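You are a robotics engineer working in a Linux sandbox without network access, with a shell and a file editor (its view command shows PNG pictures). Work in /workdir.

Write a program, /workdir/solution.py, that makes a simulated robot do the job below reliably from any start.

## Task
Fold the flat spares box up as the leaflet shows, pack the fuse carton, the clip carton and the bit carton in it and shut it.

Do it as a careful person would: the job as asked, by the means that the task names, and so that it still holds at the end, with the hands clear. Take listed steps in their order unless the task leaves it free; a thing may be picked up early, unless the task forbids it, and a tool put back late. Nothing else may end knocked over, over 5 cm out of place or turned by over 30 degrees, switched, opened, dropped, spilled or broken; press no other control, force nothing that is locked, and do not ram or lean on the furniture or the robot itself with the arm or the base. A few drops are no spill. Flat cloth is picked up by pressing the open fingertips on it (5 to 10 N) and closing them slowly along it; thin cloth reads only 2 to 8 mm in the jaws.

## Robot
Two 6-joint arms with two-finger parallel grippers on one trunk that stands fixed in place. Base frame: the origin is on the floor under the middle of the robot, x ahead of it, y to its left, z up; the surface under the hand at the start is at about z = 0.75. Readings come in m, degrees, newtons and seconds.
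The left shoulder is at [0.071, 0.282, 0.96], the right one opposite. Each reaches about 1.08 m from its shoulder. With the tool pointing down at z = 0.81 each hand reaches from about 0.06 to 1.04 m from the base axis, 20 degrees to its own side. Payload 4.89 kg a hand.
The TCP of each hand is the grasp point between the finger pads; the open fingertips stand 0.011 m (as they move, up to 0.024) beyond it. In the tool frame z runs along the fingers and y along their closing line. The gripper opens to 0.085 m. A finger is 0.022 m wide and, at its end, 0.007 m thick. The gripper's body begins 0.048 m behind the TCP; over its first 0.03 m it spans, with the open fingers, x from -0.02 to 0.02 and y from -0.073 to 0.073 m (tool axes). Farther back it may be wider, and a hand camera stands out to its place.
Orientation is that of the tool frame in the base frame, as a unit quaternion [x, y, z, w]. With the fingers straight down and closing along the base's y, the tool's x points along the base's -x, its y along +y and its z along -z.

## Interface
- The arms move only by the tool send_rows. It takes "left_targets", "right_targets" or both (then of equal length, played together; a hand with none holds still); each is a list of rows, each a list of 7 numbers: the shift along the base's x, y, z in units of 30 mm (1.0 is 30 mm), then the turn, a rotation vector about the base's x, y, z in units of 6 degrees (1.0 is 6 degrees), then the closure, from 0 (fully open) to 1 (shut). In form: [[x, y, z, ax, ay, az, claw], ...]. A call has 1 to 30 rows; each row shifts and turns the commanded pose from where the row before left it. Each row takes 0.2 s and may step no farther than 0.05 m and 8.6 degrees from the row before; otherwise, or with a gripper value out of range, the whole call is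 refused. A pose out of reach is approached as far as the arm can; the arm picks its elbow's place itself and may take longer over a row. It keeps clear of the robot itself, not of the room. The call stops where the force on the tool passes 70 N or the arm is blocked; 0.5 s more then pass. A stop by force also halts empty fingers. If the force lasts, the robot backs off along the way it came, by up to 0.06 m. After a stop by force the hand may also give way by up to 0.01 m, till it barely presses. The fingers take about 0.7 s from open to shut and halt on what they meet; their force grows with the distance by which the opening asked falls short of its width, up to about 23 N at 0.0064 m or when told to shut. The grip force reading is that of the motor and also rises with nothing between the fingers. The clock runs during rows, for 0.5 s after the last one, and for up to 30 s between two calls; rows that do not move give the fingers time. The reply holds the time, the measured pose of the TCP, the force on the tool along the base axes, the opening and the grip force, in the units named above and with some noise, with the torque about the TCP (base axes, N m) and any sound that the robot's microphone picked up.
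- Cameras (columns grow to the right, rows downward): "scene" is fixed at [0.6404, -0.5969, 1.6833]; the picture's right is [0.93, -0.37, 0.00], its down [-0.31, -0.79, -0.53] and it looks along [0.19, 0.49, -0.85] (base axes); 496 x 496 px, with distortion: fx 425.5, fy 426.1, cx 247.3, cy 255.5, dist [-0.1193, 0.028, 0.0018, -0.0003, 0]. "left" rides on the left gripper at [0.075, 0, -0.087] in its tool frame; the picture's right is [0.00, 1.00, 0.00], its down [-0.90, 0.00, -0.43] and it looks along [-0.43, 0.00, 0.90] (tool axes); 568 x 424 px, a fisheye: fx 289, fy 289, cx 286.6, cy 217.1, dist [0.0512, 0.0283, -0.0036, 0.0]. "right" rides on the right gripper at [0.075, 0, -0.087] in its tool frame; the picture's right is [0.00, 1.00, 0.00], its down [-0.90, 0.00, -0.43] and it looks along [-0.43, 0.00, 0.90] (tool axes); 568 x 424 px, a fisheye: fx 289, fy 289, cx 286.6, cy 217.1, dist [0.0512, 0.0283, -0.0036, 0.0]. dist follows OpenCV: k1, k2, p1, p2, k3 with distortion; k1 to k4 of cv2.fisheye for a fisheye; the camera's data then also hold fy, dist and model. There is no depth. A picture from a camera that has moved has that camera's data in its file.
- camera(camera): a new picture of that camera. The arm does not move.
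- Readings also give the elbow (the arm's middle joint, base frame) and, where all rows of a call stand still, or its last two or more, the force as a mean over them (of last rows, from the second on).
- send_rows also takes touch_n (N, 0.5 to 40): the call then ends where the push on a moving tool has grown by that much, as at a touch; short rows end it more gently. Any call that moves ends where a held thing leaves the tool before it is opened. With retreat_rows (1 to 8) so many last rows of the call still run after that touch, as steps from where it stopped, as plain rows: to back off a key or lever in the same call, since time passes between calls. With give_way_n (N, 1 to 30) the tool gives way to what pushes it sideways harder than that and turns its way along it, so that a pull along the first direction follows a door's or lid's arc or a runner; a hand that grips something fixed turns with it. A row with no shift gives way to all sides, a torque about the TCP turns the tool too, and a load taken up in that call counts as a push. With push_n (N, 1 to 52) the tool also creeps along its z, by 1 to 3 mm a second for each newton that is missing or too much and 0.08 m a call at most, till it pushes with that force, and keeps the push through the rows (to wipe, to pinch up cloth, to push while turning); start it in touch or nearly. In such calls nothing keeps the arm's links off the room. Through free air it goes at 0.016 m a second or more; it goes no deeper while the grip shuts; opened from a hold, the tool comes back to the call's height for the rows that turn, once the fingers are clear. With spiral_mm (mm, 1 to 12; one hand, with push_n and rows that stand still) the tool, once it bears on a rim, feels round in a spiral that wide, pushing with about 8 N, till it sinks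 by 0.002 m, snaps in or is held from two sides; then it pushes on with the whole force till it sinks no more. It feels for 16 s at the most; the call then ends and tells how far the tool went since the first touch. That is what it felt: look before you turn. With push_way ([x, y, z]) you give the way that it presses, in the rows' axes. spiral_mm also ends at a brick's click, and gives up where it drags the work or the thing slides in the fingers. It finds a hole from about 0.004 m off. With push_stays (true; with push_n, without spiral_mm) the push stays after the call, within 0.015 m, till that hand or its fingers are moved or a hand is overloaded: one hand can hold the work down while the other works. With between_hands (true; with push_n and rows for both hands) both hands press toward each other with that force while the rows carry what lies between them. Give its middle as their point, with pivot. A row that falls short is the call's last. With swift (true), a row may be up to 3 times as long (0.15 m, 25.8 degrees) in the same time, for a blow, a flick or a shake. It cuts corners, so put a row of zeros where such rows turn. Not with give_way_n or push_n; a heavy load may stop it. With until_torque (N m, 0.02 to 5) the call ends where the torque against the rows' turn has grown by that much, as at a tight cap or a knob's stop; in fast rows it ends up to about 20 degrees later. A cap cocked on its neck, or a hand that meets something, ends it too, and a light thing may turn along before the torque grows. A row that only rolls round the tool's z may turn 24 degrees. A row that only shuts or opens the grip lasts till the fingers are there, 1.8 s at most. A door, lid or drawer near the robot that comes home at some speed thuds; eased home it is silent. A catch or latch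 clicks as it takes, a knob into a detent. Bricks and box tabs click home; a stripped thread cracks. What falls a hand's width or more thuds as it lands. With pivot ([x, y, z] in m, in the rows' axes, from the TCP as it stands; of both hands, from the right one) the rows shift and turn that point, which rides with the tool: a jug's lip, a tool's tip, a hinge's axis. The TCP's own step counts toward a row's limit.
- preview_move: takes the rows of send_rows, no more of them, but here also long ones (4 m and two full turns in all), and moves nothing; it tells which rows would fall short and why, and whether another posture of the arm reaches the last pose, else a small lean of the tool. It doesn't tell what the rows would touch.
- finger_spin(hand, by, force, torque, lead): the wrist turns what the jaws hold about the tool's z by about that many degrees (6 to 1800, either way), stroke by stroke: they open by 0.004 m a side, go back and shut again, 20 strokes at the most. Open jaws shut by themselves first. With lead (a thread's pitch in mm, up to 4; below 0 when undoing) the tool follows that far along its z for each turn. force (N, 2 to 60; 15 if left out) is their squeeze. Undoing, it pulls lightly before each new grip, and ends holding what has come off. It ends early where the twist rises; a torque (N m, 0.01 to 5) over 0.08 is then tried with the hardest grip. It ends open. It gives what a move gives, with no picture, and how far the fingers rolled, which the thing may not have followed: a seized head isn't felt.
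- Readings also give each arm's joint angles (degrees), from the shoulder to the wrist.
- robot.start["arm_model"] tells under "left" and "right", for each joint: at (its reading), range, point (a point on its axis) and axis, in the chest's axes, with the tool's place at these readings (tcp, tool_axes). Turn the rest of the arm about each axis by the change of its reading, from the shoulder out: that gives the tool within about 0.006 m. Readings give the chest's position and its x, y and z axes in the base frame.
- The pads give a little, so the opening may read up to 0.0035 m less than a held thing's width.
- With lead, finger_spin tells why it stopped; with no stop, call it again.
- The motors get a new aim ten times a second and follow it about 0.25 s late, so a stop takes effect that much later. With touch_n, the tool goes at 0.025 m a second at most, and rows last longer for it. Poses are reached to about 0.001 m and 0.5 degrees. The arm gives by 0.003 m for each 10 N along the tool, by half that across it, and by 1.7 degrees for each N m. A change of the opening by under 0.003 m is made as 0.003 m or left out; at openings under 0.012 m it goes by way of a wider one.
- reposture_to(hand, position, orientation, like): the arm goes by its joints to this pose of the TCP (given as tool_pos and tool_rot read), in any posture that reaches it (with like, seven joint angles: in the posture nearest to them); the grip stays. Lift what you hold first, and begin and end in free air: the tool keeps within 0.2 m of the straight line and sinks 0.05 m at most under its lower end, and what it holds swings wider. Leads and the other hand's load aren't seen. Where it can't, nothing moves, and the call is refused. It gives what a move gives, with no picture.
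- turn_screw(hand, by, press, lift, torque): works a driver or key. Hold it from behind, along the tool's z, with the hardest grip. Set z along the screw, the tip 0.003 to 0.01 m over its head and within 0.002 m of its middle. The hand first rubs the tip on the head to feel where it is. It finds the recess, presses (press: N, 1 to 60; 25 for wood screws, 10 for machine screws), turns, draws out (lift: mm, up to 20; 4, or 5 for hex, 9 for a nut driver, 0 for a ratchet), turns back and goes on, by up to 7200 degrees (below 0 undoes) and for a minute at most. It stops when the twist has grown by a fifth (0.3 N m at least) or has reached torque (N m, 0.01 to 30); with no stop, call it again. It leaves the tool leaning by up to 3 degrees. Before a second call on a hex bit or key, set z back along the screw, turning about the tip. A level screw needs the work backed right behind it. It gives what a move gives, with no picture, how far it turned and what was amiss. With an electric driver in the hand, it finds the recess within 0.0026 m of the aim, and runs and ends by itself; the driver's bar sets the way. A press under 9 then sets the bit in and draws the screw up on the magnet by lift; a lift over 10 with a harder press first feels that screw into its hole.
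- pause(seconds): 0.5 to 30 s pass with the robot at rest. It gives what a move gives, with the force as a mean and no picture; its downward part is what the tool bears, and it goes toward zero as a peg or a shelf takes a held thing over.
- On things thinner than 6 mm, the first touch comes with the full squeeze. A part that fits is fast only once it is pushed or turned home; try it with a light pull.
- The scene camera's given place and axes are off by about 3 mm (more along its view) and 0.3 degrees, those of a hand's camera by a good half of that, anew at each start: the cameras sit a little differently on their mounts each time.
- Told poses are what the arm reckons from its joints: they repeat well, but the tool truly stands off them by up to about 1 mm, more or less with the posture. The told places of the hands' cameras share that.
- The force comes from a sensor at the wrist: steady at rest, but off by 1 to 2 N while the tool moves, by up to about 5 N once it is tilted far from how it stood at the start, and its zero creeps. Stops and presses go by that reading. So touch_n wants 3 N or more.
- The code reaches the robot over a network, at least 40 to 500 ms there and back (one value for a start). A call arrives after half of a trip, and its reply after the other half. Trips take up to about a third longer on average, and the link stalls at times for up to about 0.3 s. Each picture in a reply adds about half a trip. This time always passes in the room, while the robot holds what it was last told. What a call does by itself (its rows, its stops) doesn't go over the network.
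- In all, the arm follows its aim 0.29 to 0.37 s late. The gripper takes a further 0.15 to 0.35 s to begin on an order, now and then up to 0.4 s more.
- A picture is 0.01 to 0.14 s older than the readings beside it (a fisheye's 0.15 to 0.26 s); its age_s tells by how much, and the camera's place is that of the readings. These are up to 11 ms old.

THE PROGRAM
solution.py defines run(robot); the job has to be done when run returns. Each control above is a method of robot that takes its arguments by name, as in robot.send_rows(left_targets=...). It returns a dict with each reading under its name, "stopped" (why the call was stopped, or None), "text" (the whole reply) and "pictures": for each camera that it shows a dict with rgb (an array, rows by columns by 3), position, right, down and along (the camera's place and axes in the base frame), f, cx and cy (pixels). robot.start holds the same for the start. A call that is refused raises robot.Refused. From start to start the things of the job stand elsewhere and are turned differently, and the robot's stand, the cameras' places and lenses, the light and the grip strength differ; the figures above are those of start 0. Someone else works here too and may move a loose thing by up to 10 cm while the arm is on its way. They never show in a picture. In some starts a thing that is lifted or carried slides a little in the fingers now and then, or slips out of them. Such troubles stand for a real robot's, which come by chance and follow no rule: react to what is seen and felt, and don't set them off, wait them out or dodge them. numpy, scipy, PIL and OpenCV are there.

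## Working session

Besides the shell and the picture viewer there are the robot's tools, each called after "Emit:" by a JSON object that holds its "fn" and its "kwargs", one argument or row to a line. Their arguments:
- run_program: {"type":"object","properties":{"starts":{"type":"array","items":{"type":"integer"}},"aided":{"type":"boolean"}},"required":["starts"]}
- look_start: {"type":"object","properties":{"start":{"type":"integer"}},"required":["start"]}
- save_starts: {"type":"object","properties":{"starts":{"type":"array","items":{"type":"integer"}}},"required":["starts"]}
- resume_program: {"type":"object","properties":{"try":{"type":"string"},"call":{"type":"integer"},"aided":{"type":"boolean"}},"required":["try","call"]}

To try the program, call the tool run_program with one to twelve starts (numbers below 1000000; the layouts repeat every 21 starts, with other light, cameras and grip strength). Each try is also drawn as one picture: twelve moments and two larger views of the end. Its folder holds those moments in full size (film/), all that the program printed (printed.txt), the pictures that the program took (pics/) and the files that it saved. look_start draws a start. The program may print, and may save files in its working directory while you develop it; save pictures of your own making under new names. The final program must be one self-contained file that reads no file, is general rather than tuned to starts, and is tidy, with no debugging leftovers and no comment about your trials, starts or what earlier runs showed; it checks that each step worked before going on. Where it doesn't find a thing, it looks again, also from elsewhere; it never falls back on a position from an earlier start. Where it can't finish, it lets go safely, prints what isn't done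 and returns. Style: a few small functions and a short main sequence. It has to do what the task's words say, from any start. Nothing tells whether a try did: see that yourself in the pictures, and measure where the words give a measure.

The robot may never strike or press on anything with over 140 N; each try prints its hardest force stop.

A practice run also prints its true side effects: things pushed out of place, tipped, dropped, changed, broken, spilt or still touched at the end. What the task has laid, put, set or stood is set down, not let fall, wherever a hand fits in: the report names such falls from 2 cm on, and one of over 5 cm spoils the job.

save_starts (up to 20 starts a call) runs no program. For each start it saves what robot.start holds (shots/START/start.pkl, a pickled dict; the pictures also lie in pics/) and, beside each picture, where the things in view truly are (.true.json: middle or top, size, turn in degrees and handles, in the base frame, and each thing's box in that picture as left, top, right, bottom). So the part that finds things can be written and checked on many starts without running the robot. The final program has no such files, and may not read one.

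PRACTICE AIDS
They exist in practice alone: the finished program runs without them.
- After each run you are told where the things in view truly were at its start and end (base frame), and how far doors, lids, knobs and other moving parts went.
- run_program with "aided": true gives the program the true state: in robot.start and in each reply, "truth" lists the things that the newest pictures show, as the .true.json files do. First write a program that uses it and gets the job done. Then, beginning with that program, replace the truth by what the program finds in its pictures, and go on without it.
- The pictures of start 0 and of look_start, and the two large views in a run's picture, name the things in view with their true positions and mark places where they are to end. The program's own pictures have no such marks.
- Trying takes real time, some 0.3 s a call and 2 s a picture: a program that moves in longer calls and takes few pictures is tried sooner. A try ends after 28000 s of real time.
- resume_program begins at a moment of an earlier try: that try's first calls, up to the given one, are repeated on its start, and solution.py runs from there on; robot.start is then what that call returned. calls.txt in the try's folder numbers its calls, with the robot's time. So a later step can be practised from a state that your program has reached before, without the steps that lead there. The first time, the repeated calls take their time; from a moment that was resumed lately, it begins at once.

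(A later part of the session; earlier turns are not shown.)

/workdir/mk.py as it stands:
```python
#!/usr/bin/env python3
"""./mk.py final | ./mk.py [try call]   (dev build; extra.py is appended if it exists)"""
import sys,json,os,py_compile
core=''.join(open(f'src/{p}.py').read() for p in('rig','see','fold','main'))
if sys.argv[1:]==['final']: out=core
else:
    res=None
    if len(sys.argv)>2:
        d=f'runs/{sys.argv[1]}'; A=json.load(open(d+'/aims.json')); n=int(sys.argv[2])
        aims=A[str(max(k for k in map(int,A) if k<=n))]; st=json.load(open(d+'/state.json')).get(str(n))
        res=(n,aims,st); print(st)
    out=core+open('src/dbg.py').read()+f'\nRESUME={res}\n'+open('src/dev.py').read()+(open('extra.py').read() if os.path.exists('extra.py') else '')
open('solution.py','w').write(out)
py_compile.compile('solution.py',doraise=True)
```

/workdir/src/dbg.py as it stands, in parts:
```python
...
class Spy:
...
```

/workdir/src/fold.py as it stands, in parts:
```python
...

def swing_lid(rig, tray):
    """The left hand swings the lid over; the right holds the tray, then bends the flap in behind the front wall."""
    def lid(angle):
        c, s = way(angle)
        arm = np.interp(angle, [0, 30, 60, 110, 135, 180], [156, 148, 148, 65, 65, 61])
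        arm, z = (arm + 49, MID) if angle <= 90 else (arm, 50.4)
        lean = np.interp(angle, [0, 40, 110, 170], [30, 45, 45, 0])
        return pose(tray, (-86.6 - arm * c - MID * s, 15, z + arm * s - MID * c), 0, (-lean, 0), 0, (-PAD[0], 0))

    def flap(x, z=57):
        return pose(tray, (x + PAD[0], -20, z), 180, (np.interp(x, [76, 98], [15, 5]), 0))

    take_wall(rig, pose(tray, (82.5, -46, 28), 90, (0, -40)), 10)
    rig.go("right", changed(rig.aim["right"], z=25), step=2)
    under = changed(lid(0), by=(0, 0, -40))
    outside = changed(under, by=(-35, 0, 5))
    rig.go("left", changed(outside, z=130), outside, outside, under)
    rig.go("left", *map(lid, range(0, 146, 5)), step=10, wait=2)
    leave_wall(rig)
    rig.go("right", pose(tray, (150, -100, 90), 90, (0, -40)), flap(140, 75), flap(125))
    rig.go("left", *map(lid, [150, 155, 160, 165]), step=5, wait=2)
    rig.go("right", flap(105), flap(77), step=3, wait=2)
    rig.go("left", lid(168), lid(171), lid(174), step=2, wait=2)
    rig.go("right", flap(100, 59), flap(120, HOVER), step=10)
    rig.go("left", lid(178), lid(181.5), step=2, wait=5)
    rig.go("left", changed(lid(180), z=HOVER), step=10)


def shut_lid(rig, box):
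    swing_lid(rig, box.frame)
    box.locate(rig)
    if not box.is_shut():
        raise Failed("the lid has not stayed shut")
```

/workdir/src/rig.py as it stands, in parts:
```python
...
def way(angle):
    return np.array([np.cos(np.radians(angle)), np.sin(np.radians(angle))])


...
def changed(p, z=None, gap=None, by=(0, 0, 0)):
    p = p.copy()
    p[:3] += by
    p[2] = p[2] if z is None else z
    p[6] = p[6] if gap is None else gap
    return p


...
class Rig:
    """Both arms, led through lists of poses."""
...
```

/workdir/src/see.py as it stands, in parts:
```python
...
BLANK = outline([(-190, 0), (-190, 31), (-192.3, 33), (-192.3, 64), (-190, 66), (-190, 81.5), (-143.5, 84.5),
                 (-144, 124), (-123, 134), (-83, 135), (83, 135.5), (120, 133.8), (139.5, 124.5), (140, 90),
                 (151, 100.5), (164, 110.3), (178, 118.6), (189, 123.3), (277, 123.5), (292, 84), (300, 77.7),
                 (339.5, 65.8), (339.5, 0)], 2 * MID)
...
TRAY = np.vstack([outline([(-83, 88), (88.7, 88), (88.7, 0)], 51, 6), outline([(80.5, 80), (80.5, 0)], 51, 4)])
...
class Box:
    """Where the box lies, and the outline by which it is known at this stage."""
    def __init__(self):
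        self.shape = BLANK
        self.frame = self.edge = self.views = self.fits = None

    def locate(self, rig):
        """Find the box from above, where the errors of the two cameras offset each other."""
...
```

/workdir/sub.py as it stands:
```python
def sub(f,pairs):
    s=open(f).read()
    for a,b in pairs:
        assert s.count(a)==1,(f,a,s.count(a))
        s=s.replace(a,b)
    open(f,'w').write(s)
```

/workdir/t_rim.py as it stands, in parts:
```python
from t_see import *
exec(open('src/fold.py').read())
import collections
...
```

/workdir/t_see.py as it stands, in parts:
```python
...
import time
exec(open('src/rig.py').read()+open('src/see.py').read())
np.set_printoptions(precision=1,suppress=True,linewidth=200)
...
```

Emit:
{"fn": "resume_program", "kwargs": {
  "try": "053_start42",
  "call": 198,
  "aided": true
}}

```text
start 42: the program ran to its end; ended at 751 s after 120 calls; force stops 1, the hardest at 70 N; side effects: none; picture: runs/054_start42/film.png
truly, at the start (base frame, m): flat spares box middle [0.644, -0.203, 0.751], turned -26.0 degrees; fuse carton middle [0.633, 0.207, 0.769], turned -74.0 degrees; flat spares box inside top [0.644, -0.201, 0.753], turned -26.0 degrees; clip carton middle [0.71, 0.235, 0.769], turned -70.0 degrees; bit carton middle [0.787, 0.264, 0.768], turned -66.0 degrees; flat spares box right side middle [0.743, -0.252, 0.751], turned to 0.0 degrees (shut 90.0, open 0.0); flat spares box front wall middle [0.594, -0.303, 0.751], turned to -0.0 degrees (shut 90.0, open 0.0); flat spares box right front ear middle [0.693, -0.353, 0.751], turned to -0.0 degrees (shut 90.0, open 0.0); flat spares box wall top middle [0.582, -0.328, 0.751], turned to -0.0 degrees (shut 90.0, open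 0.0); flat spares box inner wall middle [0.57, -0.352, 0.751], turned to -0.0 degrees (shut 90.0, open 0.0); spares board middle [0.71, 0.235, 0.754], turned -70.0 degrees; flat spares box back wall middle [0.693, -0.103, 0.751], turned to -0.0 degrees (shut 90.0, open 0.0); flat spares box right back ear middle [0.792, -0.153, 0.751], turned to 0.0 degrees (shut 90.0, open 0.0); flat spares box left side middle [0.544, -0.154, 0.751], turned to 0.0 degrees (shut 90.0, open 0.0); flat spares box left front ear middle [0.494, -0.255, 0.751], turned to -0.0 degrees (shut 90.0, open 0.0); flat spares box left back ear middle [0.593, -0.055, 0.751], turned to 0.0 degrees (shut 90.0, open 0.0)
truly, at the end (base frame, m): flat spares box middle [0.816, -0.184, 0.751], turned 48.0 degrees; fuse carton middle [0.805, -0.225, 0.763], turned -135.0 degrees; flat spares box inside top [0.815, -0.183, 0.753], turned 48.0 degrees; clip carton middle [0.785, -0.166, 0.763], turned -123.0 degrees; bit carton middle [0.855, -0.171, 0.762], turned -134.0 degrees; flat spares box wall top middle [0.878, -0.24, 0.801], turned to 84.7 degrees (shut 90.0, open 0.0); flat spares box left side middle [0.758, -0.248, 0.776], turned to 90.3 degrees (shut 90.0, open 0.0); flat spares box inner wall middle [0.875, -0.238, 0.777], turned to 94.4 degrees (shut 90.0, open 0.0); flat spares box front wall middle [0.881, -0.242, 0.776], turned to 89.4 degrees (shut 90.0, open 0.0); flat spares box left lid wing middle [0.702, -0.187, 0.869], turned to 97.8 degrees (shut 90.0, open 0.0); flat spares box lid flap middle [0.766, -0.139, 0.956], turned to 59.0 degrees (shut 90.0, open 0.0); flat spares box left back ear middle [0.715, -0.172, 0.776], turned to 89.3 degrees (shut 90.0, open 0.0); flat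 spares box lid middle [0.741, -0.116, 0.87], turned to 50.0 degrees (shut 90.0, open 0.0); flat spares box right side middle [0.874, -0.12, 0.776], turned to 89.8 degrees (shut 90.0, open 0.0); flat spares box back wall middle [0.741, -0.116, 0.771], turned to 51.0 degrees (shut 90.0, open 0.0); flat spares box right lid wing middle [0.81, -0.069, 0.869], turned to 93.0 degrees (shut 90.0, open 0.0)
truly, parts that move: flat spares box right side turns from 90 (shut) to 0 (open) degrees: 0 at the start, 0 to 158.6 on the way, 89.8 at the end; flat spares box front wall turns from 90 (shut) to 0 (open) degrees: -0 at the start, -1.2 to 90.5 on the way, 89.4 at the end; flat spares box right front ear turns from 90 (shut) to 0 (open) degrees: -0 at the start, -71.3 to 146.2 on the way, 89.6 at the end; flat spares box wall top turns from 90 (shut) to 0 (open) degrees: -0 at the start, -0 to 97.5 on the way, 84.7 at the end; flat spares box inner wall turns from 90 (shut) to 0 (open) degrees: -0 at the start, -0 to 99.9 on the way, 94.4 at the end; flat spares box back wall turns from 90 (shut) to 0 (open) degrees: -0 at the start, -0.4 to 90.5 on the way, 51 at the end; flat spares box right back ear turns from 90 (shut) to 0 (open) degrees: 0 at the start, -71.3 to 155.6 on the way, 88.8 at the end; flat spares box left side turns from 90 (shut) to 0 (open) degrees: 0 at the start, 0 to 156.7 on the way, 90.3 at the end
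Trying to pack the bit carton: the bit carton has met the tray's rim.
Trying to shut the lid: the lid has not stayed shut.
Trying to shut the lid: the lid has not stayed shut.
Trying to shut the lid: the lid has not stayed shut.
Trying to shut the lid: stopped in row 16 (left hand): the force on the tool passed its limit at 70 N (the readings are from after the stop); the commanded pose is now the measured one.
NOT DONE shut the lid
seen err mean [3.  2.8 0.4] max [11.1  4.1  0.6]
318 shut    box(-1,-3,0,h-180,t0) L=90 R=90 lf=90 rf=90 lb=89 F=89 T=85 I=94 lid=50 lw=98 fl=59
```

```bash
cd /workdir && sed -n '/STEP 14/,$p' runs/054_start42/long.txt | cut -c1-230 | sed 's/ L=[0-9]*//; s/ R=[0-9]*//; s/ lf=[0-9]*//; s/ rf=[0-9]*//; s/ F=[0-9]*//; s/ I=[0-9]*//' | sed -n '7,52p' | grep -v "# err\|# shown"
```

```text
242         l[-176.    14.5  164.5]g0 f[-1.2 -0.7  0.4] r[ 83.6 -46.1  27.7]g10 f[-1.7  1.7  9.2] box(1,-3,1,h180,t0) T=82 lid=12 lw=98 rw=95 fl=61
243         l[-45.8  14.7  85.8]g0 f[-2.5 -0.9  2.1] r[ 83.7 -46.1  27.5]g10 f[-0.5  0.8  7.1] box(1,-3,0,h180,t0) rb=90 T=82 B=90 lid=52 lw=98 rw=95 fl=61
244         l[-45.4  14.8  86. ]g0 f[-1.2 -0.5  2.7] r[ 84.  -46.1  26.5]g27 f[-2.1  0.4  2. ] box(2,-3,0,h180,t0) rb=90 T=82 B=90 lid=52 lw=98 rw=95 fl=61
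245         l[-45.4  14.9  85.9]g0 f[-1.2  0.2  2.2] r[ 84.  -91.7  80.4]g27 f[-2.3  0.5  2.7] box(2,-3,0,h180,t0) lb=90 rb=90 T=82 B=90 lid=52 lw=98 rw=95 fl=61
246         l[-45.4  14.8  85.8]g0 f[-1.1 -1.1  2.4] r[136.1 -19.7  57.1]g0 f[ 0.8 -0.4 -0.4] box(2,-3,0,h180,t0) rb=90 T=82 B=90 lid=52 lw=98 rw=95 fl=61
247         l[-37.9  15.   68.5]g0 f[-1.6 -1.3  2.7] r[136.  -19.8  56.6]g0 f[ 0.4 -0.6 -0.3] box(3,-3,0,h180,t0) rb=90 T=82 B=90 lid=72 rw=95 fl=61
248         l[-36.4  14.7  59.4]g0 f[-0.8 -0.8  2.9] r[136.  -19.8  56.6]g0 f[ 0.6 -0.6 -0.4] box(3,-3,0,h180,t0) rb=90 T=82 B=90 lid=82 rw=95 fl=61
249         l[-36.4  14.7  59.3]g0 f[-0.7 -0.5  2.7] r[131.5 -20.4 110. ]g0 f[ 0.2 -0.9 -0.8] box(3,-3,0,h180,t0) lb=90 rb=90 T=82 B=90 lid=82 lw=98 rw=95 fl=61
250         l[-36.1  14.5  55. ]g0 f[-3.2  1.1 10.7] r[131.2 -20.3 110.1]g0 f[ 0.  -0.7 -0.9] box(3,-3,0,h180,t0) lb=90 rb=90 T=82 B=90 lid=86 lw=98 rw=95 fl=39
251         l[-36.7  14.6 110.7]g0 f[-0.9  0.6  0.8] r[131.4 -20.3 110. ]g0 f[ 0.2 -0.8 -0.6] box(3,-3,0,h180,t0) rb=89 T=82 B=79 lid=59 lw=98 rw=95 fl=49
252         l[-18.8 138.4 256.8]g85 f[-0.7 -0.4  0.9] r[  27.5 -138.5  257.1]g85 f[ 0.2  0.2 -0.5] box(3,-3,0,h180,t0) lb=89 rb=88 T=82 lid=50 lw=98 rw=95 fl=50
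254 seen    box(0,-4,0,h-180,t0) lb=89 rb=88 T=82 lid=50 lw=98 rw=95 fl=50
255         l[-20.9 138.4 270.1]g85 f[-0.3 -0.5  0.7] r[  28.9 -137.6  270.1]g85 f[ 0.6  0.2 -0.5] box(0,-4,0,h-180,t0) lb=89 rb=88 T=82 lid=50 lw=98 rw=95 fl=50
257 seen    box(0,-4,0,h-180,t0) lb=89 rb=88 T=82 lid=50 lw=98 rw=95 fl=50
258         l[-21.1 138.6 270.1]g85 f[-0.6 -0.1  0.8] r[ 82.6 -85.9  75.8]g32 f[-2.2  0.5  2.7] box(0,-4,0,h-180,t0) lb=89 T=82 lw=98 rw=95 fl=50
259         l[-21.1 138.6 270.1]g85 f[-0.6 -0.2  0.8] r[ 82.9 -45.6  27.6]g32 f[-2.6  0.3  2.9] box(0,-4,0,h-180,t0) lb=89 T=82 lw=98 rw=95 fl=50
260         l[-21.1 138.6 270.1]g85 f[-0.9 -0.1  1. ] r[ 82.2 -46.1  28.3]g10 f[-2.5  0.7  3.1] box(-1,-4,0,h-180,t0) lb=89 T=82 lw=98 rw=95 fl=50
261         l[-21.3 138.5 270.3]g85 f[-0.8 -0.3  1.1] r[ 82.3 -45.6  27.9]g10 f[-4.   2.5 10.7] box(-1,-4,0,h-180,t0) lb=89 T=82 lw=98 rw=95 fl=50
262         l[-307.6   14.8  -34.6]g0 f[-0.5 -0.6  0.6] r[ 82.5 -45.7  27.8]g10 f[-2.1  2.4  9.4] box(-1,-4,1,h-180,t0) lb=89 rb=88 T=82 B=51 lw=98
263         l[-175.1   14.4  164.6]g0 f[-0.7 -1.   0.6] r[ 82.6 -45.8  27.7]g10 f[-3.4  3.  10.1] box(-1,-4,1,h-180,t0) T=82 lid=50 lw=98 rw=95 fl=50
   ~264 box [0.681, -0.075, 0.752]80 -> [0.693, -0.079, 0.751]77
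   ~264 clip carton [0.638, -0.074, 0.764]-100 -> [0.652, -0.076, 0.763]-101
   ~264 bit carton [0.707, -0.041, 0.763]-100 -> [0.72, -0.046, 0.762]-102
264         l[-54.2  15.1 108.5]g0 f[-42.2  11.5  48.9] r[ 92.7 -51.1  27.5]g10 f[29.3 -8.   2.5] box(12,-6,0,h177,t0) rb=107 T=82 B=67 lid=60 lw=98 rw=94 fl=50
   ~265 clip carton [0.652, -0.076, 0.763]-101 -> [0.665, -0.08, 0.763]-96
265         l[-47.1  13.1 101.8]g0 f[-14.3   1.5  31.8] r[ 93.3 -51.   27.9]g28 f[ 1.6 -0.2  1.2] box(21,-7,0,h177,t0) rb=118 T=82 B=69 lid=58 lw=98 rw=95 fl=50
   ~266 box [0.702, -0.082, 0.751]77 -> [0.71, -0.093, 0.751]70
   ~266 fuse carton [0.715, -0.12, 0.763]-103 -> [0.717, -0.135, 0.763]-112
   ~266 clip carton [0.665, -0.08, 0.763]-96 -> [0.675, -0.087, 0.763]-101
   ~266 bit carton [0.73, -0.049, 0.762]-103 -> [0.742, -0.065, 0.762]-111
266         l[-45.4  14.8  86.9]g0 f[-1.4  1.4  4.7] r[ 90.  -95.3  80.9]g28 f[-2.6  0.7  2.1] box(31,-17,0,h170,t0) lb=120 rb=120 T=83 B=71 lid=58 lw=98 rw=94
267         l[-45.4  14.8  85.9]g0 f[-1.1 -0.9  3.5] r[136.  -19.6  58. ]g0 f[ 0.3 -0.7 -0.5] box(31,-17,0,h170,t0) lb=115 rb=116 T=83 B=71 lid=58 lw=98 rw=94
   ~268 box [0.71, -0.093, 0.751]70 -> [0.725, -0.101, 0.751]68
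   ~268 fuse carton [0.717, -0.135, 0.763]-112 -> [0.73, -0.143, 0.763]-114
   ~268 clip carton [0.675, -0.087, 0.763]-101 -> [0.69, -0.094, 0.763]-103
   ~268 bit carton [0.742, -0.065, 0.762]-111 -> [0.758, -0.074, 0.762]-113
268         l[-38.6  14.4  74.5]g0 f[-8.   0.5 16.6] r[136.  -20.   57.9]g0 f[ 3.2 -0.7 -0.6] box(47,-22,0,h168,t0) lb=108 rb=113 T=83 B=72 lid=57 lw=98 rw=94
   ~269 box [0.725, -0.101, 0.751]68 -> [0.746, -0.114, 0.751]65
   ~269 fuse carton [0.73, -0.143, 0.763]-114 -> [0.749, -0.156, 0.763]-117
   ~269 clip carton [0.69, -0.094, 0.763]-103 -> [0.711, -0.105, 0.763]-106
   ~269 bit carton [0.758, -0.074, 0.762]-113 -> [0.78, -0.089, 0.762]-115
269         l[-38.1  14.7  68.8]g0 f[-3.4  0.5  4.8] r[ 88.9 -19.2  57.2]g0 f[ 1.1 -1.  -0.9] box(70,-31,0,h165,t0) lb=90 rb=89 T=83 B=50 lid=64 lw=98 rw=94
```

```bash
cd /workdir && cp src/fold.py old/fold_before_retry.py && cp src/see.py old/see_before_retry.py && python3 - <<'E'
from sub import sub
sub('src/fold.py',[('''def swing_lid(rig, tray):
    """The left hand swings the lid over; the right holds the tray, then bends the flap in behind the front wall."""
    def lid(angle):
        c, s = way(angle)
        arm = np.interp(angle, [0, 30, 60, 110, 135, 180], [156, 148, 148, 65, 65, 61])
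''','''# How far from the lid's hinge the finger pushes at each angle. A lid that has sprung open is pushed by the back wall
# first, or its wings would come down on the ears.
FLAT_LID = ((-10, 0, 30, 60, 110, 135, 180), (156, 156, 148, 148, 65, 65, 61))
SPRUNG_LID = ((30, 90, 145, 160, 168), (-5, -5, 10, 14, 62))


def swing_lid(rig, box):
    """The left hand swings the lid over; the right holds the tray, then bends the flap in behind the front wall."""
    tray, (angles, arms) = box.frame, SPRUNG_LID if box.swung else FLAT_LID

    def lid(angle):
        c, s = way(angle)
        arm = np.interp(angle, angles, arms)
'''),
('''    under = changed(lid(0), by=(0, 0, -40))
    outside = changed(under, by=(-35, 0, 5))
    rig.go("left", changed(outside, z=130), outside, outside, under)
    rig.go("left", *map(lid, range(0, 146, 5)), step=10, wait=2)
''','''    outside = changed(lid(angles[0]), by=(-35, 0, 5))
    rig.go("left", changed(outside, z=130), outside, outside, lid(angles[0]))
    rig.go("left", *map(lid, range(angles[0], 146, 5)), step=10, wait=2)
    box.swung = True
'''),
('''    swing_lid(rig, box.frame)
''','''    swing_lid(rig, box)
''')])
sub('src/see.py',[('''        self.shape = BLANK
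        self.frame = self.edge''','''        self.shape, self.swung = BLANK, False
        self.frame = self.edge''')])
E
cat > extra.py <<'E'

_go=Rig.go
def go(g,hand,*p,**k):
    if len(p)>15 and k.get('step')==10:
        for i in range(0,len(p),4): _go(g,hand,*p[i:i+4],**k)
    else: return _go(g,hand,*p,**k)
Rig.go=go
def run(robot):
    rig,box=Rig(Spy(robot)),Box(); RIG.append(rig)
    box.frame=np.array([680.3,-70.9,-9.4]); LAST[0]=box.frame; box.edge=506; box.shape=TRAY; box.swung=True
    box.locate(rig)
    try: shut_lid(rig,box)
    except Failed as e: print(e)
E
./mk.py 054_start42 254
```

```text
None
```

Emit:
{"fn": "resume_program", "kwargs": {
  "try": "054_start42",
  "call": 254,
  "aided": true
}}

```text
start 42: the program ran to its end; ended at 651 s after 26 calls; force stops 0; side effects: none; picture: runs/055_start42/film.png
truly, at the start (base frame, m): flat spares box middle [0.644, -0.203, 0.751], turned -26.0 degrees; fuse carton middle [0.633, 0.207, 0.769], turned -74.0 degrees; flat spares box inside top [0.644, -0.201, 0.753], turned -26.0 degrees; clip carton middle [0.71, 0.235, 0.769], turned -70.0 degrees; bit carton middle [0.787, 0.264, 0.768], turned -66.0 degrees; flat spares box right side middle [0.743, -0.252, 0.751], turned to 0.0 degrees (shut 90.0, open 0.0); flat spares box front wall middle [0.594, -0.303, 0.751], turned to -0.0 degrees (shut 90.0, open 0.0); flat spares box right front ear middle [0.693, -0.353, 0.751], turned to -0.0 degrees (shut 90.0, open 0.0); flat spares box wall top middle [0.582, -0.328, 0.751], turned to -0.0 degrees (shut 90.0, open 0.0); flat spares box inner wall middle [0.57, -0.352, 0.751], turned to -0.0 degrees (shut 90.0, open 0.0); spares board middle [0.71, 0.235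, 0.754], turned -70.0 degrees; flat spares box back wall middle [0.693, -0.103, 0.751], turned to -0.0 degrees (shut 90.0, open 0.0); flat spares box right back ear middle [0.792, -0.153, 0.751], turned to 0.0 degrees (shut 90.0, open 0.0); flat spares box left side middle [0.544, -0.154, 0.751], turned to 0.0 degrees (shut 90.0, open 0.0); flat spares box left front ear middle [0.494, -0.255, 0.751], turned to -0.0 degrees (shut 90.0, open 0.0); flat spares box left back ear middle [0.593, -0.055, 0.751], turned to 0.0 degrees (shut 90.0, open 0.0)
truly, at the end (base frame, m): flat spares box left lid wing middle [0.687, -0.158, 0.781], turned to 97.8 degrees (shut 90.0, open 0.0); flat spares box left side middle [0.689, -0.165, 0.776], turned to 89.8 degrees (shut 90.0, open 0.0); flat spares box right lid wing middle [0.721, -0.001, 0.781], turned to 94.6 degrees (shut 90.0, open 0.0); flat spares box right side middle [0.726, 0.004, 0.776], turned to 89.9 degrees (shut 90.0, open 0.0); flat spares box lid middle [0.701, -0.079, 0.8], turned to 92.7 degrees (shut 90.0, open 0.0); flat spares box wall top middle [0.789, -0.099, 0.801], turned to 82.6 degrees (shut 90.0, open 0.0); flat spares box back wall middle [0.622, -0.062, 0.776], turned to 87.5 degrees (shut 90.0, open 0.0); flat spares box inner wall middle [0.786, -0.098, 0.777], turned to 96.4 degrees (shut 90.0, open 0.0); flat spares box front wall middle [0.793, -0.099, 0.776], turned to 89.5 degrees (shut 90.0, open 0.0); spares board middle [0.71, 0.235, 0.754], turned -70.0 degrees; big cross-head screwdriver middle [0.795, -0.575, 0.76], turned -72.0 degrees
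truly, parts that move: flat spares box right side turns from 90 (shut) to 0 (open) degrees: 0 at the start, 0 to 89.9 on the way, 89.9 at the end; flat spares box front wall turns from 90 (shut) to 0 (open) degrees: -0 at the start, -0 to 90.4 on the way, 89.5 at the end; flat spares box right front ear turns from 90 (shut) to 0 (open) degrees: -0 at the start, -0 to -0 on the way, -0 at the end; flat spares box wall top turns from 90 (shut) to 0 (open) degrees: -0 at the start, -0 to 82.6 on the way, 82.6 at the end; flat spares box inner wall turns from 90 (shut) to 0 (open) degrees: -0 at the start, -0 to 98.8 on the way, 96.4 at the end; flat spares box back wall turns from 90 (shut) to 0 (open) degrees: -0 at the start, -0 to 90.5 on the way, 87.5 at the end; flat spares box right back ear turns from 90 (shut) to 0 (open) degrees: 0 at the start, 0 to 90.1 on the way, 89.4 at the end; flat spares box left side turns from 90 (shut) to 0 (open) degrees: 0 at the start, 0 to 89.9 on the way, 89.8 at the end
```

```bash
cd /workdir && cut -c1-230 runs/055_start42/long.txt | sed 's/ L=[0-9]*//; s/ R=[0-9]*//; s/ lf=[0-9]*//; s/ rf=[0-9]*//; s/ F=[0-9]*//; s/ I=[0-9]*//; s/ T=[0-9]*//; s/  */ /g' | grep -v "# err\|# shown" | tail -22
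```

```text
262 l[-141.8 14.9 24.7]g0 f[-0.5 -0.8 0.5] r[ 82.6 -45.5 27.2]g10 f[-2. 1.9 9. ] box(-1,-5,1,h-180,t0) lb=89 rb=88 B=45 lid=49 lw=98 rw=95
263 l[-126.5 14.6 23.8]g0 f[ 0. -0.6 0.1] r[ 82.5 -45.5 27.1]g10 f[-1.9 -0.2 7.6] box(-1,-4,0,h-180,t0) lb=89 rb=88 B=46 lid=48 lw=98 rw=95
264 l[-113.9 15.2 32.6]g0 f[-0.5 -0.9 -0.4] r[ 82.7 -45.5 27.1]g10 f[-2. 1.7 9. ] box(-1,-4,1,h-180,t0) lb=89 rb=88 B=66 lid=48 lw=98 rw=95
265 l[-99.6 15.2 37.8]g0 f[-1.9 -1.2 -0.4] r[ 82.8 -45.5 27. ]g10 f[-1.6 1.5 9. ] box(-1,-4,1,h-180,t0) lb=89 rb=89 B=85 lid=48 lw=98 rw=95
266 l[-96.4 14.9 42.5]g0 f[-1.8 -0.9 0.1] r[ 82.8 -45.6 27. ]g10 f[-1.8 1.5 9.3] box(-1,-4,1,h179,t0) lb=90 rb=90 B=89 lid=49 lw=98 rw=95 fl=50
267 l[-94.4 14.7 48.2]g0 f[-4.4 0. -0.1] r[ 83. -45.9 27.1]g10 f[-0.6 1.4 8.6] box(0,-4,2,h179,t1) lb=90 rb=90 B=90 lid=50 lw=98 rw=95 fl=50
268 l[-89.3 15.2 54.4]g0 f[-1.4 -1.1 1.3] r[ 82.9 -45.9 27. ]g10 f[-1.3 -0. 8.3] box(0,-4,0,h179,t0) lb=90 rb=90 B=90 lid=51 lw=98 rw=95 fl=52
269 l[-89.3 15.2 54.5]g0 f[-1.3 -0.4 1.5] r[ 82.9 -45.8 26.1]g27 f[-2.1 0.1 2.7] box(0,-4,0,h179,t0) lb=90 rb=90 B=89 lid=53 lw=98 rw=95 fl=53
270 l[-89.3 15.2 54.5]g0 f[-1. 0. 1.2] r[ 82.1 -90.6 80. ]g27 f[-2.1 0.4 2.2] box(0,-4,0,h179,t0) lb=90 rb=90 B=89 lid=55 lw=98 rw=95 fl=53
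271 l[-89.3 15.2 54.5]g0 f[-1.1 -1. 1.5] r[136. -20.3 57.2]g0 f[ 0.6 -0.4 -0.1] box(0,-4,0,h179,t0) lb=90 rb=90 B=88 lid=56 lw=98 rw=95 fl=53
272 l[-54.9 14.8 62.9]g0 f[-1.4 -0.1 1.6] r[136. -20.4 56.9]g0 f[ 0.4 -0.3 -0.1] box(8,-4,0,h179,t0) lb=90 rb=90 B=90 lid=70 lw=98 rw=95 fl=53
273 l[-55.7 14.7 66.2]g0 f[-5.5 0.7 8.6] r[ 88. -19.7 56.1]g0 f[ 2.7 -0.5 -0.7] box(9,-4,0,h178,t0) lb=90 rb=90 B=90 lid=64 lw=98 rw=95 fl=97
 ~274 box [0.691, -0.077, 0.751]78 -> [0.708, -0.081, 0.751]78
 ~274 fuse carton [0.704, -0.115, 0.763]-102 -> [0.722, -0.119, 0.763]-103
 ~274 clip carton [0.649, -0.076, 0.763]-101 -> [0.667, -0.079, 0.763]-102
 ~274 bit carton [0.717, -0.044, 0.762]-101 -> [0.736, -0.048, 0.762]-102
274 l[-36.9 14.4 67.2]g0 f[-10. 1.3 19.8] r[ 88.5 -20.2 55.8]g0 f[ 5.3 -0.9 -0.9] box(27,-5,0,h178,t0) lb=90 rb=90 B=90 lid=64 lw=98 rw=95 fl=122
275 l[-35.6 15.3 60.7]g0 f[-1.4 -0.5 5.8] r[131.6 -19.8 109.1]g0 f[ 0.1 -0.4 -0.6] box(27,-5,0,h178,t0) lb=90 rb=90 B=89 lid=77 lw=98 rw=95 fl=94
276 l[-34.7 15.4 51.6]g0 f[-0.9 -0.5 4.5] r[131.2 -19.8 109.2]g0 f[ 0.1 0. -0.8] box(27,-5,0,h178,t0) lb=90 rb=89 B=88 lid=93 lw=98 rw=95 fl=87
277 l[-34.6 15.4 110.3]g0 f[-0.7 -0.1 0.9] r[131.4 -19.9 109.1]g0 f[ 0.2 -0.1 -0.7] box(27,-5,0,h178,t0) lb=89 rb=89 B=88 lid=93 lw=98 rw=95 fl=87
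278 l[-20.6 137. 257.4]g85 f[-0.7 -0.3 0.6] r[ 29.4 -137.6 257.5]g85 f[ 0.8 -0.1 -0.4] box(27,-5,0,h178,t0) lb=89 rb=89 B=88 lid=93 lw=98 rw=95 fl=87
280 seen box(0,-4,0,h-180,t0) lb=89 rb=89 B=88 lid=93 lw=98 rw=95 fl=87
```

```bash
cd /workdir && ls && wc -l src/*.py && cat extra.py
```

```text
__pycache__
data.py
drift.py
edit1.py
exp.py
exp1.py
exp_close.py
exp_drift.py
extra.py
extra_drop.py
extra_droptest.py
lay.py
mk.py
old
pics
runs
shots
solution.py
src
st_ears.py
start0
steps.py
sub.py
t_cage.py
t_cal.py
t_cal2.py
t_cal3.py
t_edge.py
t_hold.py
t_hov.py
t_lean.py
t_rim.py
t_see.py
t_shut.py
undef.py
v
v1.py
   26 src/cam.py
   60 src/dbg.py
   41 src/dev.py
  384 src/fold.py
   26 src/lib0.py
   81 src/lib1.py
   55 src/main.py
   38 src/main0.py
    8 src/rect.py
  176 src/rig.py
  209 src/see.py
   69 src/vis.py
 1173 total

_go=Rig.go
def go(g,hand,*p,**k):
    if len(p)>15 and k.get('step')==10:
        for i in range(0,len(p),4): _go(g,hand,*p[i:i+4],**k)
    else: return _go(g,hand,*p,**k)
Rig.go=go
def run(robot):
    rig,box=Rig(Spy(robot)),Box(); RIG.append(rig)
    box.frame=np.array([680.3,-70.9,-9.4]); LAST[0]=box.frame; box.edge=506; box.shape=TRAY; box.swung=True
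    box.locate(rig)
    try: shut_lid(rig,box)
    except Failed as e: print(e)
```

```bash
cd /workdir && cat src/rig.py src/main.py
```

```text
"""Fold the flat spares box up at the table's edge, pack the three cartons in it and shut it."""
import re
from collections import namedtuple
from contextlib import suppress
from itertools import chain

import cv2
import numpy as np
from scipy.spatial.transform import Rotation

# Lengths are in mm and angles in degrees; heights count from the table top.
TABLE = 750.0
HANDS = ("left", "right")
SIDE = {"left": 1, "right": -1}
OTHER = {"left": "right", "right": "left"}
DOWN = Rotation.from_quat([0, 1, 0, 0])
SHOULDER = {"left": np.array([60, 420]), "right": np.array([60, -420])}
REACH = 890
PAD = (11, 7.5)  # half the width and half the thickness of the shut fingertips
HOVER = 110


class Failed(Exception):
    """A step did not work."""


def way(angle):
    return np.array([np.cos(np.radians(angle)), np.sin(np.radians(angle))])


def turned(xy, angle):
    c, s = way(angle)
    return np.asarray(xy, float) @ np.array([[c, s], [-s, c]])


def wrap(angle, limit=180):
    return (angle + limit) % (2 * limit) - limit


def to_base(frame, points):
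    """Points of a frame (x, y, heading) that lies on the table, in the robot's axes."""
    points = np.array(points, float)
    points[..., :2] = turned(points[..., :2], frame[2]) + frame[:2]
    return points


def to_frame(frame, points):
    points = np.array(points, float)
    points[..., :2] = turned(points[..., :2] - frame[:2], -frame[2])
    return points


# ---------------------------------------------------------------- the hands
# A pose is [x, y, z of the middle of the fingertips, lean of the wrist toward x and y, spin, gap].
def attitude(p):
    lean = Rotation.from_rotvec([-p[4], p[3], 0], degrees=True)
    return lean * Rotation.from_euler("z", p[5], degrees=True) * DOWN


def tip_reach(gap):
    """How far the fingertips stand beyond the TCP."""
    return np.sqrt(57.5 ** 2 - (gap / 2 - 5.7) ** 2) - 33


def tcp(p):
    return p[:3] - attitude(p).apply([0, 0, tip_reach(p[6])])


def heel(p):
    """How far the lowest corner of the fingertips lies under their middle."""
    return np.abs(attitude(p).as_matrix()[2, :2]) @ (PAD[0], PAD[1] + p[6] / 2)


def pose(frame, point, spin=0, lean=(0, 0), gap=0, spot=(0, 0)):
    """The pose that puts a spot of the fingertips (tool x, y) at a point of the frame."""
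    p = np.array([*to_base(frame, point), *turned(lean, frame[2]), spin + frame[2], gap], float)
    p[:3] -= attitude(p).apply([*spot, 0])
    return p


def changed(p, z=None, gap=None, by=(0, 0, 0)):
    p = p.copy()
    p[:3] += by
    p[2] = p[2] if z is None else z
    p[6] = p[6] if gap is None else gap
    return p


def reaching(hand, p):
    """The pose, leant toward the shoulder as far as the reach asks, with its lowest edge kept at its height."""
    out = p[:2] - SHOULDER[hand]
    lean = np.clip((np.linalg.norm(out) - REACH) / 4.5, 0, 15)
    p = np.array([*p[:3], *(-lean * out / np.linalg.norm(out)), *p[5:]])
    return changed(p, by=(0, 0, heel(p)))


def backed(p, distance):
    return changed(p, by=attitude(p).apply([0, 0, -distance]))


def in_steps(starts, paths, step):
    """The hands' paths, filled in with poses one row apart, so that the hands keep time with each other."""
    track = {h: [starts[h]] for h in paths}
    for i in range(max(map(len, paths.values()))):
        legs = {h: (track[h][-1], p[min(i, len(p) - 1)]) for h, p in paths.items()}
        n = max(max(np.linalg.norm(tcp(b) - tcp(a)) / step, (np.hypot(*(b - a)[3:5]) + abs(b - a)[5]) / 8, 1)
                for a, b in legs.values())
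        for h, (a, b) in legs.items():
            track[h] += list(np.linspace(a, b, int(np.ceil(n - 1e-6)) + 1)[1:])
    return track


def row(a, b):
    turn = (attitude(b) * attitude(a).inv()).as_rotvec(degrees=True)
    return [float(v) for v in (*(tcp(b) - tcp(a)) / 30, *turn / 6, np.clip(1 - b[6] / 85, 0, 1))]


class Rig:
    """Both arms, led through lists of poses."""

    def __init__(self, robot):
        self.robot = robot
        self.reply = robot.start
        self.clicks = 0
        self.aim = {h: np.array([0, 0, 0, 0, 0, 0, self.gap(h)]) for h in HANDS}
        self.aim = {h: self.at(h) for h in HANDS}

    def gap(self, hand):
        return 1000 * self.reply[hand + "_finger_gap"]

    def force(self, hand):
        return np.array(self.reply[hand + "_ft_force"])

    def at(self, hand):
        """The measured pose, with the opening that was asked."""
        spin, gap = self.aim[hand][5:]
        turn = Rotation.from_quat(self.reply[hand + "_tool_rot"])
        along = turn.apply([0, 0, 1])
        tip = 1000 * np.array(self.reply[hand + "_tool_pos"]) + along * tip_reach(gap) - [0, 0, TABLE]
        lean = -along[:2] / (np.hypot(*along[:2]) + 1e-9) * np.degrees(np.arccos(np.clip(-along[2], -1, 1)))
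        p = np.array([*tip, *lean, spin, gap])
        p[5] += (attitude(p).inv() * turn).as_rotvec(degrees=True) @ [0, 0, -1]
        return p

    def go(self, hand, *poses, **how):
        return self.move({hand: poses}, **how)

    def move(self, paths, step=40, wait=0, touch=None):
        """Lead the hands through their poses together, `step` mm a row; tells whether a touch ended it."""
        paths = {h: np.atleast_2d(p) for h, p in paths.items()}
        self.aim.update({h: self.at(h) for h in paths if self.aim[h][2] > 85})  # in free air, start from the readings
        track = {h: t + t[-1:] * wait for h, t in in_steps(self.aim, paths, step).items()}
        extra = {"touch_n": touch} if touch else {}
        for i in range(0, max(map(len, track.values())) - 1, 30):
            part = {h: t[i:i + 31] for h, t in track.items()}
            rows = {h + "_targets": list(map(row, t, t[1:])) for h, t in part.items()}
            self.reply = self.robot.send_rows(**rows, **extra)
            self.aim.update({h: t[-1] for h, t in part.items()})
            self.clicks += self.reply["text"].count("click")
            stop = self.reply["stopped"]
            if stop or "out of reach" in self.reply["text"]:
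                asked = dict(self.aim)
                self.aim.update({h: self.at(h) for h in (HANDS if stop else part)})
                if stop and "left the tool" in stop:  # also told when card slides off a finger; grips are checked apart
                    done = i + int(re.search(r"row (\d+)", stop)[1])
                    return self.move({h: track[h][done:] if h in track else asked[h] for h in HANDS}, step, 0, touch)
                if stop and "as much as was asked" in stop:
                    return True
                raise Failed(stop or "a pose is out of reach")
        return False

    def pause(self, seconds):
        self.reply = self.robot.pause(seconds=seconds)

    def picture(self, camera):
        return self.robot.camera(camera=camera)["pictures"][camera]


# ---------------------------------------------------------------- the job
STEPS = [
    ("lay the blank out", lay_out),
    ("fold the left side", fold_panel, "left side"),
    ("fold the right side", fold_panel, "right side"),
    ("fold the right ears", fold_ears, "right"),
    ("fold the left ears", fold_ears, "left"),
    ("fold and lock the front wall", fold_front),
    ("turn the tray round", turn_round),
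    ("fold the lid's first wing", fold_panel, "first wing"),
    ("fold the lid's flap", fold_panel, "flap"),
    ("fold the lid's second wing", fold_panel, "second wing"),
    ("draw the tray near", draw_near),
    *[(f"pack the {name} carton", pack, name) for name in CARTONS],
    ("shut the lid", shut_lid),
]


def let_go(rig):
    """Set down what is held, loosen the fingers and draw the hands back and up."""
    for hand in HANDS:
        with suppress(Failed, rig.robot.Refused):
            held = rig.gap(hand) - rig.aim[hand][6] > 2
            if held and rig.gap(hand) > 30:
                rig.go(hand, changed(rig.aim[hand], z=0), step=3, touch=4)
            if held:
                rig.go(hand, changed(rig.at(hand), gap=min(rig.gap(hand) + 10, 85)), wait=4)
            if rig.aim[hand][2] < HOVER:
                back = backed(rig.at(hand), 70)
                rig.go(hand, back, changed(back, z=max(back[2], HOVER)), step=15)


def carry_out(rig, box, name, step, *args):
    """Do a step, looking afresh and trying again where its check fails; tells whether it worked."""
    for attempt in range(4):
        try:
            if attempt and box.frame is not None:
                box.locate(rig)
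            step(rig, box, *args)
            return True
        except (Failed, rig.robot.Refused) as trouble:
            print(f"Trying to {name}: {trouble}.")
            let_go(rig)
    return False


def run(robot):
    rig, box = Rig(robot), Box()
    for i, step in enumerate(STEPS):
        if not carry_out(rig, box, *step):
            print("Not done:", "; ".join(name for name, *_ in STEPS[i:]))
            return
    print("The box is folded, packed and shut.")
```

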